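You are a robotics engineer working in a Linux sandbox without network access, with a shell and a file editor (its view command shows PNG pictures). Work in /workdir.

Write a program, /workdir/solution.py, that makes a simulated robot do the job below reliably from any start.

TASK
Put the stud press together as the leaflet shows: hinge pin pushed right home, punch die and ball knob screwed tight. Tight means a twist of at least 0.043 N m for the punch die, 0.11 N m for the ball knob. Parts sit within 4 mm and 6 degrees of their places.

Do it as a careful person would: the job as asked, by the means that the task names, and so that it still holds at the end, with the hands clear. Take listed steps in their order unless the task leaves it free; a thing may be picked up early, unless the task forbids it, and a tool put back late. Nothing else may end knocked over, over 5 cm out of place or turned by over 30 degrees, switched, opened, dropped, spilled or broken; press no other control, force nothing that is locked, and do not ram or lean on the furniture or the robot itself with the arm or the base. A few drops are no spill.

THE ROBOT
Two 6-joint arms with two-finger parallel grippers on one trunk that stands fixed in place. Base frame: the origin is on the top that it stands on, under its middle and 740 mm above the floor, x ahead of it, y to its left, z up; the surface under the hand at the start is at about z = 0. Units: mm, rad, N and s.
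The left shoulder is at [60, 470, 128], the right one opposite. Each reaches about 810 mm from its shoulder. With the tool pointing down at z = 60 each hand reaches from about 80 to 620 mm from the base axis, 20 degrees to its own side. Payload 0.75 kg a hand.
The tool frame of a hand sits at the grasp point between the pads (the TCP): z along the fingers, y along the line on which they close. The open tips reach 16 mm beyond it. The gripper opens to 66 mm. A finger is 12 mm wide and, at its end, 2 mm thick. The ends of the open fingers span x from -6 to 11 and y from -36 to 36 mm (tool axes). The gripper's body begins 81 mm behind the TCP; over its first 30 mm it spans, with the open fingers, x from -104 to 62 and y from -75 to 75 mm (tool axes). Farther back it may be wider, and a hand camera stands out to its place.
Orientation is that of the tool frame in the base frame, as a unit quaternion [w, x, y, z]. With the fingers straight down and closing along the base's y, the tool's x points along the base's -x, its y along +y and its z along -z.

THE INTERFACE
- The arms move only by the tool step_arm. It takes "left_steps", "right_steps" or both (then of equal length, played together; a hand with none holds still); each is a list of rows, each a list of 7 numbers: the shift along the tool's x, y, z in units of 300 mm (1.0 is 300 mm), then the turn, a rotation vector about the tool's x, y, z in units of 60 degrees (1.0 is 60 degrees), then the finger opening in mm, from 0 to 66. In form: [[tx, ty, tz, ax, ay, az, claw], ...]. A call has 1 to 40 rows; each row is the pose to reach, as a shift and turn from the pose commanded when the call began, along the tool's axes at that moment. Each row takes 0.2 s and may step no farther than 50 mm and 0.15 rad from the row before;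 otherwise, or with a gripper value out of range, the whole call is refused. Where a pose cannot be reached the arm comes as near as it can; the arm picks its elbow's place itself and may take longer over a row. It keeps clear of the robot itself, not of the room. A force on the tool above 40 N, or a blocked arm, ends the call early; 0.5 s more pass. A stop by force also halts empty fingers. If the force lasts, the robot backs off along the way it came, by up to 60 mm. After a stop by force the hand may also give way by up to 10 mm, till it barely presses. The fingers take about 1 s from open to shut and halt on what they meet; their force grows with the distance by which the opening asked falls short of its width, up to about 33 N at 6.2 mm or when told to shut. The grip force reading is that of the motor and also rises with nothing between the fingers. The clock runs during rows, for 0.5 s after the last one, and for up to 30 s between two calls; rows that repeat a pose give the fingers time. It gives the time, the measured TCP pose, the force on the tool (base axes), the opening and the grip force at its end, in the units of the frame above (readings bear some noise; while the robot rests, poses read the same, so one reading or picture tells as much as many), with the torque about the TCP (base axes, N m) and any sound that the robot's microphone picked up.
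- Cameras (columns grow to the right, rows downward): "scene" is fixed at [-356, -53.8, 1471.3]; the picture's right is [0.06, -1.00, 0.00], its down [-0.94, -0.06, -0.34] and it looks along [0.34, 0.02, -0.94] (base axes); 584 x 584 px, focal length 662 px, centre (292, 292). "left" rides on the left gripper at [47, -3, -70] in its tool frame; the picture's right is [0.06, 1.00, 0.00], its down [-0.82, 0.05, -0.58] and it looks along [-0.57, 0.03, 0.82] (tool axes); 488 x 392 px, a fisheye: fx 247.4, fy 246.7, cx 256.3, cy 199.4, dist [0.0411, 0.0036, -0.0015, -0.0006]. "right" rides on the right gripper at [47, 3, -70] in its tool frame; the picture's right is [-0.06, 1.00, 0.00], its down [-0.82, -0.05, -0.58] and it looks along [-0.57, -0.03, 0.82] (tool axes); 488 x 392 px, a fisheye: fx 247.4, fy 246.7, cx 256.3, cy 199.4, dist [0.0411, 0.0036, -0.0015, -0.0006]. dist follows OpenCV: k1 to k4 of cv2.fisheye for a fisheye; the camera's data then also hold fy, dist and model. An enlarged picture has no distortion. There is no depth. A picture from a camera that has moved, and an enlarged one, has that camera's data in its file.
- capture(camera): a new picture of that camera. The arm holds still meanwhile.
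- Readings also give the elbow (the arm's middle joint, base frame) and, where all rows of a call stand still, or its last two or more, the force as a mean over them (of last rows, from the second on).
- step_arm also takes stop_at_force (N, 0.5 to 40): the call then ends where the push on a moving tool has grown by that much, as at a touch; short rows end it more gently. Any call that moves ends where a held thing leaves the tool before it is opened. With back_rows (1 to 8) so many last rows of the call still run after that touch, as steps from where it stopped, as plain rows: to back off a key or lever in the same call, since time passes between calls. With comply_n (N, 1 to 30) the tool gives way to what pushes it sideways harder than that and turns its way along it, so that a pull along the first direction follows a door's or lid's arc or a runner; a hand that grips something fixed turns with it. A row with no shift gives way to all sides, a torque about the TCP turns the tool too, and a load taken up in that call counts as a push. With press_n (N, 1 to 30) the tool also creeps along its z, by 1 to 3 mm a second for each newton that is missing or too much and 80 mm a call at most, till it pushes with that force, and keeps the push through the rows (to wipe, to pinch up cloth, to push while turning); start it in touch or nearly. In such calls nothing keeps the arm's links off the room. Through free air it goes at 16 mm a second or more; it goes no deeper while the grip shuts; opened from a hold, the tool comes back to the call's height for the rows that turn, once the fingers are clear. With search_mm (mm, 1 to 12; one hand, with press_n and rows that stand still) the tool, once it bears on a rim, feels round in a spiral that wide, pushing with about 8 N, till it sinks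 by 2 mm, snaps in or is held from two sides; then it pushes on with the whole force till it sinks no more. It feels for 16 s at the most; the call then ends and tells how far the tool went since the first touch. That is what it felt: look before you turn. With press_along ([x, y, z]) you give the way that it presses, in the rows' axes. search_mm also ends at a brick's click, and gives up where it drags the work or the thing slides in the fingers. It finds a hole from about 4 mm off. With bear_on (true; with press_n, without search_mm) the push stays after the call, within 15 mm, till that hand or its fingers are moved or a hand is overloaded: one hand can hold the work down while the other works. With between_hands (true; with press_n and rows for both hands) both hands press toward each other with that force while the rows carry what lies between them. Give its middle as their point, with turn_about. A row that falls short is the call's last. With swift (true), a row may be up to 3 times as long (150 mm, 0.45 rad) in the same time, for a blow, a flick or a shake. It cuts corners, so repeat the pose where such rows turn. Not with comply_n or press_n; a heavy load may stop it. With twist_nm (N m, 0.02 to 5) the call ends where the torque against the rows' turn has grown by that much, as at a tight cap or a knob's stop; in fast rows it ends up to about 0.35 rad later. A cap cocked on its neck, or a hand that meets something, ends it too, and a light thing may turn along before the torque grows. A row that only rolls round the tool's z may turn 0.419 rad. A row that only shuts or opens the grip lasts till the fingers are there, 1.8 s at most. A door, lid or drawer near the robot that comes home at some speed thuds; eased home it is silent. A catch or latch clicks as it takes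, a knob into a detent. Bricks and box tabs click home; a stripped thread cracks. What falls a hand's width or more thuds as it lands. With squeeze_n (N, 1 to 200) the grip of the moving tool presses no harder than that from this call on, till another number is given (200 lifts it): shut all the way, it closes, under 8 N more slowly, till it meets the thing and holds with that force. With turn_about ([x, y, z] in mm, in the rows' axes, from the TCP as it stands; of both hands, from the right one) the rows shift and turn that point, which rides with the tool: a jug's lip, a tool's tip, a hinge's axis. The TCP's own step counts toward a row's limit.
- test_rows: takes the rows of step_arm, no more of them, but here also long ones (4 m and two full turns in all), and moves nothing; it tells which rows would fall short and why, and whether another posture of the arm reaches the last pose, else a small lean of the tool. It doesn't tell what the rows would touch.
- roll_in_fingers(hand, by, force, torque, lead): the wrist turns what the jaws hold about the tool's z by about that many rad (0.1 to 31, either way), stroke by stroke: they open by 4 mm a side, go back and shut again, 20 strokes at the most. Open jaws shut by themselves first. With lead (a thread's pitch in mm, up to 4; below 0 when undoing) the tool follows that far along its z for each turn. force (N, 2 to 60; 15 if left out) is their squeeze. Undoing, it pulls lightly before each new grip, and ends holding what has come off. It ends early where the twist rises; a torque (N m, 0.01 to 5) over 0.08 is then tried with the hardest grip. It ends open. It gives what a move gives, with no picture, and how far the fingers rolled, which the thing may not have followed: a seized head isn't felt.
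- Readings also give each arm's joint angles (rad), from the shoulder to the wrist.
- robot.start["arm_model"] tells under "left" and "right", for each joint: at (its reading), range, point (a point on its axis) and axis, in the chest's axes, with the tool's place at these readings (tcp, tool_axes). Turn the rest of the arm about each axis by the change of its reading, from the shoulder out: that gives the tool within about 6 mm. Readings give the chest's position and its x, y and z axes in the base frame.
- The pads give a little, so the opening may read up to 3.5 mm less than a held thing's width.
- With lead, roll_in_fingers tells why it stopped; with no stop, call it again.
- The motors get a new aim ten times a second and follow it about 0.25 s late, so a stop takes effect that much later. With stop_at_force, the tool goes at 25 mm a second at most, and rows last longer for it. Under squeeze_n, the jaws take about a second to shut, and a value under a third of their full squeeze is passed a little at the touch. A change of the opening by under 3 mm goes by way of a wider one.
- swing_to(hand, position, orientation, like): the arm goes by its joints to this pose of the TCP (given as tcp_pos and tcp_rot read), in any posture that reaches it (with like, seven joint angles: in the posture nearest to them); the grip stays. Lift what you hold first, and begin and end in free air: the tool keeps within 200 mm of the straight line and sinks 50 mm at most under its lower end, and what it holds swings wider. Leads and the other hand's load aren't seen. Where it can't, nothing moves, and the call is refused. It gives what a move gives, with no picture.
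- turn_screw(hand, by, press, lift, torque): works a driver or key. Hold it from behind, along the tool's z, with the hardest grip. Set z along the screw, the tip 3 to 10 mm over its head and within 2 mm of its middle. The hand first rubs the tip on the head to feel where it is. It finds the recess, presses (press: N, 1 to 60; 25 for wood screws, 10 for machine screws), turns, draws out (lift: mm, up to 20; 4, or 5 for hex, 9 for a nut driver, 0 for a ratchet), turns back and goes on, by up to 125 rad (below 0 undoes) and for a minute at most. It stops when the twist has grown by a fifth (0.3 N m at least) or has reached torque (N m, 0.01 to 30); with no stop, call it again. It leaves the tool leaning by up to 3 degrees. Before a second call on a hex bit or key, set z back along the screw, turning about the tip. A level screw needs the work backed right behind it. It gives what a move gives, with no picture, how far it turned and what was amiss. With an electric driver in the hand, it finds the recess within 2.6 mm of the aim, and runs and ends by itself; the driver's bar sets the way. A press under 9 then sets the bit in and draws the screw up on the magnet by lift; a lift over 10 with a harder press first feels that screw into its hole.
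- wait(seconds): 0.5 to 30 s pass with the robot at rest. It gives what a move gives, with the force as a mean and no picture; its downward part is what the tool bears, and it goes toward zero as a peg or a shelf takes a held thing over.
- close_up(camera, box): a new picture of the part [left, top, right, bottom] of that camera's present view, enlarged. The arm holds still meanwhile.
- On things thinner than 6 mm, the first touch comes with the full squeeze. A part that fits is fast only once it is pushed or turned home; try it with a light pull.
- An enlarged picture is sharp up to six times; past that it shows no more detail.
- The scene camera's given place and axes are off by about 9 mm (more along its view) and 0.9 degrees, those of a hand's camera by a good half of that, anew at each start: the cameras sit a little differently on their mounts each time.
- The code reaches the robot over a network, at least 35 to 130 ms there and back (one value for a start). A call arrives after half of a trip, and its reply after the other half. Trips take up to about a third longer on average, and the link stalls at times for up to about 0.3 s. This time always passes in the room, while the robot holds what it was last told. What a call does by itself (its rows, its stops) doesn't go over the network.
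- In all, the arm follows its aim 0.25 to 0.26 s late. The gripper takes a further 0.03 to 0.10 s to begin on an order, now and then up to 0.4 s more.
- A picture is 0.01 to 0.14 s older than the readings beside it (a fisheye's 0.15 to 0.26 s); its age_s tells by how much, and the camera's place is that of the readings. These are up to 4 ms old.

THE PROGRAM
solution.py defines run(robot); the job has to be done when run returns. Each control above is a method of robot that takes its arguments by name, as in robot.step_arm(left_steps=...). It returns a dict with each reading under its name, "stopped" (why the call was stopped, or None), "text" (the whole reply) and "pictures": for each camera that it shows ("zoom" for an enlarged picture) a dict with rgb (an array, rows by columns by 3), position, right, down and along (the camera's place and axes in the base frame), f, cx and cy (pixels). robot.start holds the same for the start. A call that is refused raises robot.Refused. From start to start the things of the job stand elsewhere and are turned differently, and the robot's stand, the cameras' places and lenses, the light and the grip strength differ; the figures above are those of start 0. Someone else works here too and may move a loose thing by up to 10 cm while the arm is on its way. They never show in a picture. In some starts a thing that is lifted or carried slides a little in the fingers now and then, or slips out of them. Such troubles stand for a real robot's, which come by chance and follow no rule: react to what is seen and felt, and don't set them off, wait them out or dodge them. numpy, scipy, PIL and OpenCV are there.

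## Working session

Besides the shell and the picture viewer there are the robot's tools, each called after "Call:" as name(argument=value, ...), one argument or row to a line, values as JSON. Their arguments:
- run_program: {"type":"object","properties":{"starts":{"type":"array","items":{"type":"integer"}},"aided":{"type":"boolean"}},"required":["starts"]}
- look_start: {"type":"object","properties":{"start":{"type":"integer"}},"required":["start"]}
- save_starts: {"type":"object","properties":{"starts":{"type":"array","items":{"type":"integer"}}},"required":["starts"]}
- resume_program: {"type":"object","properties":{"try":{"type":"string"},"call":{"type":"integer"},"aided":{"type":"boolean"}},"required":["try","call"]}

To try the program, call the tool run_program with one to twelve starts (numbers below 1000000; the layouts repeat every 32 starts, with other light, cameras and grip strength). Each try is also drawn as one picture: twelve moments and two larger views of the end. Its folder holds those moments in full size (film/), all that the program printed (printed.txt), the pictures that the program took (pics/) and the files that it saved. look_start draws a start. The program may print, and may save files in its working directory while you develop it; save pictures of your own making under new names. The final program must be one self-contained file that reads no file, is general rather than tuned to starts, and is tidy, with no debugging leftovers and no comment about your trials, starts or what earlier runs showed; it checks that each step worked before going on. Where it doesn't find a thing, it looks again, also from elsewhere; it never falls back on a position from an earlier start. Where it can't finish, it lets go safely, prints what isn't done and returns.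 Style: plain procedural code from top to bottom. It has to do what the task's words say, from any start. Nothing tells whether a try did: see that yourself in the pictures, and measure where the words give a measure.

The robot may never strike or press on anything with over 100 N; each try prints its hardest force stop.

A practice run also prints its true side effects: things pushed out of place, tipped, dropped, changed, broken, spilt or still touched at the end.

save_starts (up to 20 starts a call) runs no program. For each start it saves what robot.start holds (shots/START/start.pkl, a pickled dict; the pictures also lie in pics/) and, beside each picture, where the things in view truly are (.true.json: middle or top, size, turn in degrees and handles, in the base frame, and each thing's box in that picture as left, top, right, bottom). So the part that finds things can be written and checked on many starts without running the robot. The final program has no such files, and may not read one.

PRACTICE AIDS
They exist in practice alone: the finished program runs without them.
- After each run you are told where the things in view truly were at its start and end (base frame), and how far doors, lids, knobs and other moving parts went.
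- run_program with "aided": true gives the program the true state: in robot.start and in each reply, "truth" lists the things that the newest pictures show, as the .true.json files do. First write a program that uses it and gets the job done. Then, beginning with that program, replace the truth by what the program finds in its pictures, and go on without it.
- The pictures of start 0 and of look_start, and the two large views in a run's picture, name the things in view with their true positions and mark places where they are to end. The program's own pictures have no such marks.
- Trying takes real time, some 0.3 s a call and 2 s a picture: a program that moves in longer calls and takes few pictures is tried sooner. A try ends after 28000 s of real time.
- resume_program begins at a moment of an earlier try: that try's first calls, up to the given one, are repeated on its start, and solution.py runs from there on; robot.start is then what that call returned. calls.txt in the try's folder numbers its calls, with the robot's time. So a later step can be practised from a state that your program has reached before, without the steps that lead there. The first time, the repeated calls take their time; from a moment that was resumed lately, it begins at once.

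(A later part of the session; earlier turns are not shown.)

```bash
cd /workdir && ls && wc -l src/*.py dev/*.py && cat src/a_math.py src/b_arm.py
```

```text
dev
pics
runs
shots
solution.py
src
start0
   107 src/a_math.py
   105 src/b_arm.py
   160 src/c_shape.py
   190 src/d_image.py
   139 src/e_things.py
   188 src/f_motion.py
   226 src/g_sight.py
   197 src/h_search.py
    46 src/i_hold.py
     4 dev/build.py
    30 dev/core.py
    33 dev/dimfit.py
    26 dev/exp1.py
    21 dev/exp2.py
    20 dev/exp3.py
    18 dev/exp4.py
    19 dev/exp5.py
    41 dev/fit1.py
    38 dev/fit2.py
    49 dev/fr.py
     7 dev/fr2.py
    43 dev/framefit.py
    77 dev/harness.py
    54 dev/leaf.py
    98 dev/lib0.py
    12 dev/mont.py
    31 dev/rect0.py
    14 dev/t1.py
    12 dev/t2.py
    29 dev/tools.py
    20 dev/vis0.py
  2054 total
"""Puts the stud press together: cup die, spring, ram, punch die, lever, hinge pin, ball knob.

Lengths are in mm, angles in rad, poses are 4 x 4 matrices in the base frame.
"""
from types import SimpleNamespace

import cv2
import numpy as np
from scipy.spatial.transform import Rotation

HANDS = ("left", "right")
EX, EY, EZ = np.eye(3)
DEG = np.pi / 180


# ---------------------------------------------------------------- poses

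def unit(v):
    v = np.asarray(v, float)
    return v / np.maximum(np.linalg.norm(v, axis=-1, keepdims=True), 1e-12)


def norm(v):
    return np.linalg.norm(v, axis=-1)


def wrap(angle):
    return (angle + np.pi) % (2 * np.pi) - np.pi


def heading(angle):
    return np.stack([np.cos(angle), np.sin(angle), 0 * np.asarray(angle, float)], -1)


def azimuth(v):
    return np.arctan2(v[..., 1], v[..., 0])


def rotation(vector):
    return cv2.Rodrigues(np.array(vector, float))[0]


def rotvec(R):
    return Rotation.from_matrix(R[..., :3, :3]).as_rotvec()


def pose(R=np.eye(3), p=(0, 0, 0)):
    T = np.zeros(np.broadcast_shapes(np.shape(R)[:-2], np.shape(p)[:-1]) + (4, 4))
    T[..., :3, :3], T[..., :3, 3], T[..., 3, 3] = R, p, 1
    return T


def shift(x, y, z):
    return pose(p=np.stack(np.broadcast_arrays(x, y, z), -1))


def turn(axis, angle):
    """The turn, or an array of turns, about a unit axis through the origin."""
    K, angle = np.cross(np.eye(3), axis), np.asarray(angle, float)[..., None, None]
    return pose(np.eye(3) + np.sin(angle) * K + (1 - np.cos(angle)) * (K @ K))


def standing(x, y, z=0.0, yaw=0.0):
    return shift(x, y, z) @ turn(EZ, yaw)


def aimed(z, x, p=(0, 0, 0)):
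    """The pose at p with this z axis, and its x axis as near to x as can be."""
    z = unit(z)
    y = unit(np.cross(z, x))
    return pose(np.stack(np.broadcast_arrays(np.cross(y, z), y, z), -1), p)


def inv(T):
    R = np.swapaxes(T[..., :3, :3], -1, -2)
    return pose(R, -(R @ T[..., :3, 3:])[..., 0])


def apply(T, points):
    """The points, given in the axes of T (or of each T), in the outer axes."""
    moved = np.asarray(points, float) @ np.swapaxes(T[..., :3, :3], -1, -2)
    return moved + (T[..., None, :3, 3] if T.ndim > 2 and np.ndim(points) > 1 else T[..., :3, 3])


def nudge(T, d):
    """T shifted by d[:3] and turned by d[3:] about its own origin, in the outer axes."""
    return pose(rotation(d[3:]) @ T[:3, :3], T[:3, 3] + d[:3])


def offset(A, B):
    """The nudge that takes pose A to pose B."""
    return np.concatenate([B[..., :3, 3] - A[..., :3, 3], rotvec(B @ inv(A))], -1)


def between(A, B, share):
    return nudge(A, offset(A, B) * share)


def angle_between(a, b):
    return np.arccos(np.clip(np.dot(unit(a), unit(b)), -1, 1))


def carry(arm):
    """Maps a nudge at one point to the nudge of a point that lies this far from it."""
    M = np.eye(6)
    M[:3, 3:] = np.cross(np.eye(3), arm).T
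    return M


# ---------------------------------------------------------------- the arms and their errors

SHOULDER = {"left": np.array([60.0, 470.0, 128.0]), "right": np.array([60.0, -470.0, 128.0])}
JOINT_SIGN = {"left": np.array([-1, 1, 1, -1, 1, -1.0]), "right": np.ones(6)}
UPPER_ARM, FOREARM, HAND_LENGTH, CRANK = 305.9, 299.9, 199.8, 0.1961
JOINT_LOW = np.array([-2.4, -1.7, 0.55, -2.95, 0.2, -2.95])
JOINT_HIGH = np.array([2.4, 1.15, 2.95, 2.95, 2.12, 2.95])

# From shoulder to TCP: (turns or slides, axis, joint, fixed value, how far off it may be).
CHAIN = [(0, 0, None, 0, 1.0), (0, 1, None, 0, 1.0), (0, 2, None, 0, 1.0),
         (1, 0, None, 0, 0.003), (1, 1, None, 0, 0.003), (1, 2, 0, 0, 0.03),
         (1, 0, None, 0, 0.002), (1, 1, 1, CRANK, 0.02), (0, 2, None, UPPER_ARM, 1.0),
         (1, 0, None, 0, 0.002), (1, 1, 2, -CRANK, 0.02), (0, 2, None, FOREARM, 1.0),
         (1, 2, 3, 0, 0.05), (1, 0, None, 0, 0.002), (1, 1, 4, 0, 0.04),
         (1, 0, None, 0, 0.002), (1, 2, 5, 0, 0.05), (0, 2, None, HAND_LENGTH, 0.3)]
JOINT_LINKS = [i for i, link in enumerate(CHAIN) if link[2] is not None]
MOUNT_DOUBT = [5.0] * 3 + [0.008] * 3
ARM_DOUBT = np.array([link[4] for link in CHAIN] + MOUNT_DOUBT)


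def chain_pose(hand, q, errors):
    """The TCP at motor angles q, and its nudge for a unit of each error."""
    R, p = np.eye(3), SHOULDER[hand]
    axes, points = [], []
    for (turns, axis, joint, value, _), error in zip(CHAIN, errors):
        value = value + error + (0 if joint is None else q[joint])
        axes.append(R[:, axis])
        points.append(p)
        if turns:
            R = R @ rotation(np.eye(3)[axis] * value)
        else:
            p = p + R[:, axis] * value
    axes = np.array(axes)
    turning = np.array([[link[0]] for link in CHAIN])
    moves = np.where(turning, np.cross(axes, p - np.array(points)), axes)
    return pose(R, p), np.hstack([moves, axes * turning]).T


def arm_points(hand, q):
    """Elbow, wrist and TCP pose of the ideal arm, for one posture or an array of them."""
    q = np.moveaxis(q, -1, 0)
    T = turn(EZ, q[0])
    elbow = SHOULDER[hand] + (T @ turn(EY, q[1] + CRANK))[..., :3, 2] * UPPER_ARM
    T = T @ turn(EY, q[1] + q[2])
    wrist = elbow + T[..., :3, 2] * FOREARM
    T = T @ turn(EZ, q[3]) @ turn(EY, q[4]) @ turn(EZ, q[5])
    return elbow, wrist, pose(T[..., :3, :3], wrist + T[..., :3, 2] * HAND_LENGTH)


def ideal_pose(hand, q):
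    return arm_points(hand, q)[2]


def ideal_joints(hand, T):
    """The ideal arm's angles for T, with the elbow up; a straight arm where T is too far."""
    d = T[..., :3, 3] - HAND_LENGTH * T[..., :3, 2] - SHOULDER[hand]
    far = np.clip(norm(d), 30, UPPER_ARM + FOREARM - 0.01)
    rise = np.arctan2(norm(d[..., :2]), d[..., 2])
    upper = rise - np.arccos((UPPER_ARM ** 2 + far ** 2 - FOREARM ** 2) / (2 * UPPER_ARM * far))
    fore = rise + np.arccos((FOREARM ** 2 + far ** 2 - UPPER_ARM ** 2) / (2 * FOREARM * far))
    M = turn(EY, -fore) @ turn(EZ, -azimuth(d)) @ T
    return np.stack([azimuth(d), upper - CRANK, fore - upper + CRANK,
                     np.arctan2(M[..., 1, 2], M[..., 0, 2]), np.arccos(np.clip(M[..., 2, 2], -1, 1)),
                     np.arctan2(M[..., 2, 1], -M[..., 2, 0])], -1)


def joint_room(hand, q):
    """How far each posture is from the ends of the joints' ranges and from above the shoulder."""
    wrist = arm_points(hand, q)[1] - SHOULDER[hand]
    out = np.sum(wrist * heading(q[..., 0]), -1)
    return np.minimum(np.minimum(q - JOINT_LOW, JOINT_HIGH - q).min(-1), (out - 110) / 300)


arms = {hand: SimpleNamespace(errors=np.zeros(len(ARM_DOUBT)), play=np.zeros(6), opening=66.0, held=None,
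                              greens=[]) for hand in HANDS}


def tool_pose(hand, q=None):
    """Where the TCP truly is, by what is known of the arm's errors."""
    return chain_pose(hand, arms[hand].q if q is None else q, arms[hand].errors)[0]


def rough_joints(hand, T):
    """Motor angles for T, or an array of poses, to about a millimetre."""
    return ideal_joints(hand, T) - arms[hand].errors[JOINT_LINKS]


def exact_joints(hand, T):
    q = rough_joints(hand, T)
    for _ in range(2):
        reached, rates = chain_pose(hand, q, arms[hand].errors)
        q = q + np.clip(np.linalg.lstsq(rates[:, JOINT_LINKS], offset(reached, T), rcond=1e-6)[0], -0.1, 0.1)
    return q


def motor_angles(hand, reply):
    """The motor angles that agree best with the rounded readings of joints and TCP."""
    q = np.delete(reply[hand + "_joint angles"], 2) * JOINT_SIGN[hand]
    read = pose(Rotation.from_quat(np.roll(reply[hand + "_tcp_rot"], -1)).as_matrix(), reply[hand + "_tcp_pos"])
    reached, rates = chain_pose(hand, q, np.zeros(len(CHAIN)))
    weight = 1 / np.array([0.1] * 3 + [6e-4] * 3 + [3e-4] * 6)
    A, b = np.vstack([rates[:, JOINT_LINKS], np.eye(6)]), np.append(offset(reached, read), np.zeros(6))
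    return q + np.linalg.lstsq(A * weight[:, None], b * weight, rcond=None)[0]
```

```bash
cd /workdir && cat src/c_shape.py src/d_image.py
```

```text
# ---------------------------------------------------------------- shapes

def arc(x, y, radius, start=0.0, end=360.0, step=10.0):
    angles = np.linspace(start, end, max(2, int(round(abs(end - start) / step)) + 1)) * DEG
    points = np.stack([x + radius * np.cos(angles), y + radius * np.sin(angles)], 1)
    return points[:-1] if end - start == 360 else points


def prism(outline, low, high, T=np.eye(4), bevel=0.0):
    """An outline in the xy plane of T, drawn out along its z; `bevel` rounds its edges."""
    corners = np.vstack(outline).astype(float)
    ahead = np.roll(corners, -1, 0)
    if np.sum(corners[:, 0] * ahead[:, 1] - corners[:, 1] * ahead[:, 0]) < 0:
        corners = corners[::-1]
    along = unit(np.roll(corners, -1, 0) - corners)
    out = np.stack([along[:, 1], -along[:, 0]], 1)
    before = np.roll(out, 1, 0)
    corners = corners - bevel * (out + before) / (1 + np.sum(out * before, 1))[:, None]
    box = np.array([[*corners.min(0) - bevel, low], [*corners.max(0) + bevel, high]])
    return dict(corners=corners, out=out, low=low + bevel, high=high - bevel, T=T, bevel=bevel, box=box)


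def rod(radius, low, high, T=np.eye(4), bevel=0.0):
    return dict(prism([arc(0, 0, radius * 1.0013)], low, high, T, bevel), radius=radius - bevel)


def block(low, high, T=np.eye(4), bevel=0.0):
    outline = [(low[0], low[1]), (high[0], low[1]), (high[0], high[1]), (low[0], high[1])]
    return dict(prism(outline, low[2], high[2], T, bevel), square=True)


def shape(solids, spacing, rings=(), **traits):
    """Solids together with points on their edges: place, direction, both faces' normals, bevel.

    `rings` are circles on its faces, such as the mouths of holes: a radius and a pose each.
    """
    rows = []
    for solid in solids:
        a, out = solid["corners"], np.pad(solid["out"], ((0, 0), (0, 1)))
        low, high, edges = solid["low"], solid["high"], []
        for i in range(len(a)):
            b = a[(i + 1) % len(a)]
            edges.append(([*a[i], low], [*b, low], out[i], -EZ))
            edges.append(([*a[i], high], [*b, high], out[i], EZ))
            if np.cross(out[i - 1], out[i])[2] > 0:
                edges.append(([*a[i], low], [*a[i], high], out[i - 1], out[i]))
        R = solid["T"][:3, :3]
        for start, end, one, other in edges:
            start, end = apply(solid["T"], [start, end])
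            count = max(1, int(round(norm(end - start) / spacing)))
            rows += [[*(start + (end - start) * (k + 0.5) / count), *unit(end - start),
                      *R @ one, *R @ other, solid["bevel"]] for k in range(count)]
    marks = []
    for radius, T in rings:
        spokes = T @ turn(EZ, np.linspace(0, 2 * np.pi, int(7 * radius / spacing) + 8, endpoint=False))
        marks += [[*apply(S, radius * EX), *S[:3, 1], *S[:3, 2], *-S[:3, 0]] for S in spokes]
    edges = np.array(rows)
    low, high = edges[:, :3].min(0) - edges[0, 12], edges[:, :3].max(0) + edges[0, 12]
    return dict(solids=solids, edges=edges, marks=np.reshape(marks, (-1, 12)), middle=(low + high) / 2,
                radius=norm(high - low) / 2, **traits)


def ray_depth(solids, eye, targets):
    """How far each line from the eye runs before it meets a solid; its target lies at 1."""
    depth = np.full(len(targets), 1e6)
    for solid in solids:
        back = inv(solid["T"])
        o = apply(back, eye)
        d = apply(back, targets) - o
        d[np.abs(d) < 1e-9] = 1e-9
        ends = (solid["box"] - o)[:, None] / d
        i = np.flatnonzero(np.maximum(ends.min(0).max(1), 0) < np.minimum(ends.max(0).min(1), depth))
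        if not len(i):
            continue
        ends = np.array([[solid["low"] - o[2]], [solid["high"] - o[2]]]) / d[i, 2]
        first, last, d = np.maximum(ends.min(0), 0), ends.max(0), d[i, :2]
        square = np.sum(d * d, 1)
        if "radius" in solid:
            nearest = -(d @ o[:2]) / square
            half = nearest ** 2 - (o[:2] @ o[:2] - solid["radius"] ** 2) / square
            first = np.maximum(first, nearest - np.sqrt(np.abs(half)))
            last = np.where(half > 0, np.minimum(last, nearest + np.sqrt(np.abs(half))), -1)
        else:
            a = solid["corners"] - o[:2]
            side, along = d[:, :1] * a[:, 1] - d[:, 1:] * a[:, 0], d @ a.T / square[:, None]
            side2, along2 = np.roll(side, -1, 1), np.roll(along, -1, 1)
            crosses = (side > 0) != (side2 > 0)
            t = along + (along2 - along) * side / np.where(crosses, side - side2, 1)
            t = np.where(crosses & (t > first[:, None]), t, np.inf)
            first = np.where(np.isfinite(t).sum(1) % 2, first, t.min(1))
        depth[i] = np.minimum(depth[i], np.where(first < last, first, 1e6))
    return depth


def contour(model, eye):
    """Points of the model's outline as seen from the eye, their direction and outward normal.

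    For a model that asks for `inner`, also its creases and the outlines in front of its other parts.
    """
    edges, marks, inner = model["edges"], model["marks"], model.get("inner", False)
    sight = eye - edges[:, :3]
    one, other = np.sum(edges[:, 6:9] * sight, 1) > 0, np.sum(edges[:, 9:12] * sight, 1) > 0
    rim = one != other
    keep = rim | (inner & one & other & (np.sum(edges[:, 6:9] * edges[:, 9:12], 1) < 0.5))
    edges, sight, rim = edges[keep], sight[keep], rim[keep]
    middle = unit(edges[:, 6:9] + edges[:, 9:12])
    out = unit(np.cross(edges[:, 3:6], sight))
    out *= np.where(np.sum(out * middle, 1) < 0, -1, 1)[:, None]
    lift = np.where(rim[:, None], out, middle)
    points = edges[:, :3] + lift * edges[:, 12:]
    if inner:
        free = ray_depth(model["solids"], eye, points + 0.4 * lift) > 1
    else:
        beyond = np.vstack([points + 0.4 * lift, points + 2.0 * lift])
        free = ray_depth(model["solids"], eye, beyond).reshape(2, -1).min(0) > 1e5
    points, along, out = points[free], edges[free, 3:6], out[free]
    marks = marks[np.sum(unit(eye - marks[:, :3]) * marks[:, 6:9], 1) > 0.25]
    if len(marks):
        marks = marks[ray_depth(model["solids"], eye, marks[:, :3] + 1.5 * marks[:, 6:9]) > 1]
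        inward = unit(np.cross(marks[:, 3:6], eye - marks[:, :3]))
        inward *= np.sign(np.sum(inward * marks[:, 9:], 1))[:, None]
        return np.vstack([points, marks[:, :3]]), np.vstack([along, marks[:, 3:6]]), np.vstack([out, inward])
    return points, along, out


def placed(solids, T):
    return [dict(solid, T=T @ solid["T"]) for solid in solids]


def distance_to(solids, points, far=1e3):
    """Each point's distance from the nearest solid, up to `far`; negative inside."""
    best = np.full(len(points), float(far))
    for solid in solids:
        low, high = solid["box"]
        middle = apply(solid["T"], (low + high) / 2)
        extent = np.abs(solid["T"][:3, :3]) @ (high - low) / 2 + far
        i = np.flatnonzero(np.abs(points[:, 2] - middle[2]) < extent[2])
        i = i[np.all(np.abs(points[i, :2] - middle[:2]) < extent[:2], 1)]
        if not len(i):
            continue
        p = apply(inv(solid["T"]), points[i])
        if "radius" in solid:
            side = norm(p[:, :2]) - solid["radius"]
        elif "square" in solid:
            over = np.abs(p[:, :2] - (low + high)[:2] / 2) - (high - low)[:2] / 2 + solid["bevel"]
            side = norm(np.maximum(over, 0)) + np.minimum(over.max(1), 0)
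        else:
            a = solid["corners"]
            run, d = np.roll(a, -1, 0) - a, p[:, None, :2] - a
            t = np.clip(np.sum(d * run, 2) / np.sum(run * run, 1), 0, 1)
            side = norm(d - t[..., None] * run).min(1)
            crosses = (d[..., 1] < 0) != (d[..., 1] < run[:, 1])
            left = (run[:, 0] * d[..., 1] - run[:, 1] * d[..., 0]) * run[:, 1] > 0
            side = np.where(np.sum(crosses & left, 1) % 2, -side, side)
        cap = np.maximum(solid["low"] - p[:, 2], p[:, 2] - solid["high"])
        gap = np.hypot(np.maximum(side, 0), np.maximum(cap, 0)) + np.minimum(np.maximum(side, cap), 0)
        best[i] = np.minimum(best[i], gap - solid["bevel"])
    return best


# ---------------------------------------------------------------- pictures

TABLE_GREEN = np.array([79.0, 100.0, 82.0])


def project(view, X):
    """Array coordinates of points given in the camera's axes."""
    lens = view["lens"]
    if lens.get("model") == "fisheye":
        r = np.hypot(X[..., 0], X[..., 1]) + 1e-9
        t, k = np.arctan2(r, X[..., 2]), lens["dist"]
        s = t * (1 + t ** 2 * (k[0] + t ** 2 * (k[1] + t ** 2 * (k[2] + t ** 2 * k[3])))) / r
        s = np.where(t < 1.35, s, 1e3)
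    else:
        s = 1 / np.maximum(X[..., 2], 1e-3)
    return np.stack([lens["cx"] - 0.5 + lens["f"] * s * X[..., 0],
                     lens["cy"] - 0.5 + lens.get("fy", lens["f"]) * s * X[..., 1]], -1)


def pixel_rays(view, uv):
    """Directions, in the camera's axes, of array coordinates."""
    lens, uv = view["lens"], np.asarray(uv, float)
    x = (uv[..., 0] + 0.5 - lens["cx"]) / lens["f"]
    y = (uv[..., 1] + 0.5 - lens["cy"]) / lens.get("fy", lens["f"])
    if lens.get("model") != "fisheye":
        return unit(np.stack([x, y, np.ones_like(x)], -1))
    bent, k = np.hypot(x, y) + 1e-12, lens["dist"]
    t = bent
    for _ in range(6):
        t = bent / (1 + t ** 2 * (k[0] + t ** 2 * (k[1] + t ** 2 * (k[2] + t ** 2 * k[3]))))
    return np.stack([x / bent * np.sin(t), y / bent * np.sin(t), np.cos(t)], -1)


def in_picture(view, uv, margin=3):
    rows, columns = view["rgb"].shape[:2]
    inside = np.all((uv > margin) & (uv < [columns - 1 - margin, rows - 1 - margin]), -1)
    if view["lens"].get("model") == "fisheye":
        inside &= norm(uv - [view["lens"]["cx"], view["lens"]["cy"]]) < 262 - margin
    return inside


def sample(image, uv):
    flat = np.clip(uv, -9, 9999).reshape(-1, 2).astype(np.float32)
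    padded = np.pad(flat, ((0, -len(flat) % 1024 + 1024), (0, 0))).reshape(-1, 1024, 2)
    values = cv2.remap(image, padded, None, cv2.INTER_LINEAR, borderMode=cv2.BORDER_REPLICATE)
    return values.reshape(-1, *image.shape[2:])[:len(flat)].reshape(uv.shape[:-1] + image.shape[2:])


def ramp(x, low, high):
    return np.clip((x - low) / (high - low), 0, 1)


def balanced(rgb, greens):
    """The picture without its camera's colour cast; `greens` collects how that camera shows the table."""
    rgb = cv2.GaussianBlur(np.asarray(rgb, np.float32), (0, 0), 0.6)
    c = rgb[::3, ::3].reshape(-1, 3)
    c = c[(c[:, 1] > 1.08 * np.maximum(c[:, 0], c[:, 2])) & (c[:, 1] > 35)]
    if len(c) > 1500:
        greens.append(np.median(c, 0))
    return rgb * np.float32(TABLE_GREEN / np.median(greens or [TABLE_GREEN], 0))


def blue(c):
    r, g, b = np.moveaxis(c, -1, 0)
    return ramp((b - r) / (b + r + 20), 0.04, 0.17) * ramp((b - g) / (b + g + 20), -0.025, 0.055)


def white(c):
    return ramp(c.min(-1), 95, 125) * ramp(c.min(-1) / (c.max(-1) + 1), 0.7, 0.8)


def red(c):
    return ramp((c[..., 0] - c[..., 1]) / (c[..., 0] + c[..., 1] + 15), 0.2, 0.4)


def brass(c):
    r, g, b = np.moveaxis(c, -1, 0)
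    return ramp((g - b) / (g + b + 10), 0.27, 0.42) * ramp(r / (g + 1), 0.75, 0.95)


def grey(c):
    r, g, b = np.moveaxis(c, -1, 0)
    return ramp((2 * g - r - b) / (g + 15), 0.24, 0.12) * ramp(np.abs(r - b) / (r + b + 30), 0.22, 0.12)


def find_edges(view, uv, normal, reach, tint):
    """Looks along each normal for an edge: its distance in pixels and how sure it is.

    With a tint, the edge must lead from that colour to another; else any contrast will do.
    """
    steps = np.arange(-reach - 3, reach + 3.1, 0.5)
    along = np.stack([-normal[:, 1], normal[:, 0]], 1)[:, None]
    line = uv[:, None] + steps[:, None] * normal[:, None]
    sides = [sample(view["rgb"], line + k * along) for k in (-1.2, 0, 1.2)]
    colour = sum(sides) / 3
    slope = norm(colour[:, 7:-5] - colour[:, 5:-7])
    askew = norm(sides[0] - sides[2])[:, 6:-6] / 2.4
    level = colour.mean(2)[:, 6:-6] + 30
    score = ramp(slope / level, 0.015, 0.2) * ramp(askew / (slope + 1e-3), 0.9, 0.4)
    if tint:
        share = tint(colour)
        score = np.sqrt(score) * np.maximum(share[:, 2:-10] - share[:, 10:-2], 0)
    peak = (slope >= np.roll(slope, 1, 1)) & (slope > np.roll(slope, -1, 1))
    peak[:, [0, -1]] = False
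    score = score * peak * in_picture(view, line[:, 6:-6])
    steps, rows = steps[6:-6], np.arange(len(uv))
    strength = slope / (slope.max(1, keepdims=True) + 1e-6)
    best = np.argmax(score * (0.5 + strength) * np.exp(-0.7 * (steps / reach) ** 2), 1).clip(1, len(steps) - 2)
    a, b, c = slope[rows, best - 1], slope[rows, best], slope[rows, best + 1]
    return steps[best] + 0.25 * np.clip((a - c) / np.minimum(a - 2 * b + c, -1e-6), -1, 1), score[rows, best]


def edge_terms(view, camera, model, T, reach, screens=()):
    """How the model at T misses the picture's edges: pixels, their rate per nudge of T, sureness."""
    eye = camera[:3, 3]
    points, along, out = contour(model, apply(inv(T), eye))
    points, along, out = apply(T, points), along @ T[:3, :3].T, out @ T[:3, :3].T
    back = inv(camera)
    uv = project(view, apply(back, points))
    keep = in_picture(view, uv) & (ray_depth(screens, eye, points) > 0.99)
    points, along, out, uv = points[keep], along[keep], out[keep], uv[keep]
    if not len(points):
        return np.zeros(0), np.zeros((0, 6)), np.zeros(0), uv
    run = project(view, apply(back, points + 0.1 * along)) - uv
    step = (project(view, apply(back, points + 0.1 * out)) - uv) / 0.1
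    normal = unit(np.stack([-run[:, 1], run[:, 0]], 1))
    gain = np.sum(normal * step, 1)
    normal *= np.sign(gain)[:, None]
    miss, sure = find_edges(view, uv, normal, reach, model.get("tint"))
    rate = np.abs(gain)[:, None] * np.hstack([out, np.cross(points - T[:3, 3], out)])
    return miss, rate, sure, uv + normal * miss[:, None]


def pixels_per_mm(view, camera, point):
    return view["lens"]["f"] / norm(point - camera[:3, 3])


def fit_edges(views, cameras, screens, model, T, doubt, reaches, slack=0.01):
    """Moves the model from T, a guess with the covariance `doubt`, onto the edges in the views.

    Edges are sought within each of the `reaches` (mm) in turn; each camera may be off by `slack` mm.
    Returns the pose, the information that the edges gave and the share of the outline found.
    """
    count, guess = len(views), T
    belief = np.diag([0] * 6 + [slack ** -2] * 3 * count)
    belief[:6, :6] = np.linalg.inv(doubt)
    own = np.zeros((count, 3))
    for reach in reaches:
        rows = []
        for k, (view, camera) in enumerate(zip(views, cameras)):
            scale = pixels_per_mm(view, camera, apply(T, model["middle"]))
            pixels = int(np.clip(reach * scale, 2, 24) + 0.5)
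            miss, rate, sure, _ = edge_terms(view, camera, model, shift(*own[k]) @ T, pixels, screens[k])
            noise = max(0.5, pixels / 6, 0.12 * scale)
            rate = np.hstack([rate, np.kron(np.eye(count)[k], rate[:, :3])])
            trust = sure * min(1.0, 40 / max(1, sure.sum()))
            rows.append(np.column_stack([miss / noise, sure, trust, rate / noise]))
        rows = np.vstack(rows)
        miss, sure, trust, rate = *rows.T[:3], rows[:, 3:]
        pull, step = belief @ np.append(offset(T, guess), -own), np.zeros(len(belief))
        for width in (2.5, 1.5, 1.0, 1.0):
            weight = trust / (1 + ((miss - rate @ step) / width) ** 2) ** 1.5
            known = (rate * weight[:, None]).T @ rate + belief
            step = np.linalg.solve(known, rate.T @ (weight * miss) + pull)
        T, own = nudge(T, step[:6]), own + step[6:].reshape(-1, 3)
    gained = known[:6, :6] - belief[:6, :6] - known[:6, 6:] @ np.linalg.solve(known[6:, 6:], known[6:, :6])
    found = (sure > 0.15) & (np.abs(miss - rate @ step) < 2.4)
    return T, gained, found.sum() / max(len(miss), 12)


def edge_layers(rgb, spread, heed=1.0):
    """For twelve directions of the normal, how clear an edge lies within `spread` pixels."""
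    level = np.log(rgb + 25)
    gx, gy = cv2.Sobel(level, -1, 1, 0, scale=0.125), cv2.Sobel(level, -1, 0, 1, scale=0.125)
    c, s = (gx * gx - gy * gy) @ np.ones(3, np.float32), (gx * gy) @ np.full(3, 2, np.float32)
    power = np.hypot(c, s) + 1e-6
    strength = heed * np.sqrt(ramp(np.sqrt(power), 0.02, 0.16)) / power ** 3
    disc = cv2.getStructuringElement(cv2.MORPH_ELLIPSE, (2 * spread + 1,) * 2)
    layers = []
    for x, y, _ in heading(np.arange(12) * np.pi / 6).tolist():
        agreeing = np.maximum(c * x + s * y, 0)
        layer = cv2.dilate(strength * agreeing * agreeing * agreeing, disc)
        layers.append(cv2.blur(layer, (spread // 2 * 2 + 1,) * 2))
    return np.array(layers) - 0.7 * np.mean(layers, 0)


def layer_of(normal):
    return np.round(azimuth(normal) * 12 / np.pi).astype(int) % 12
```

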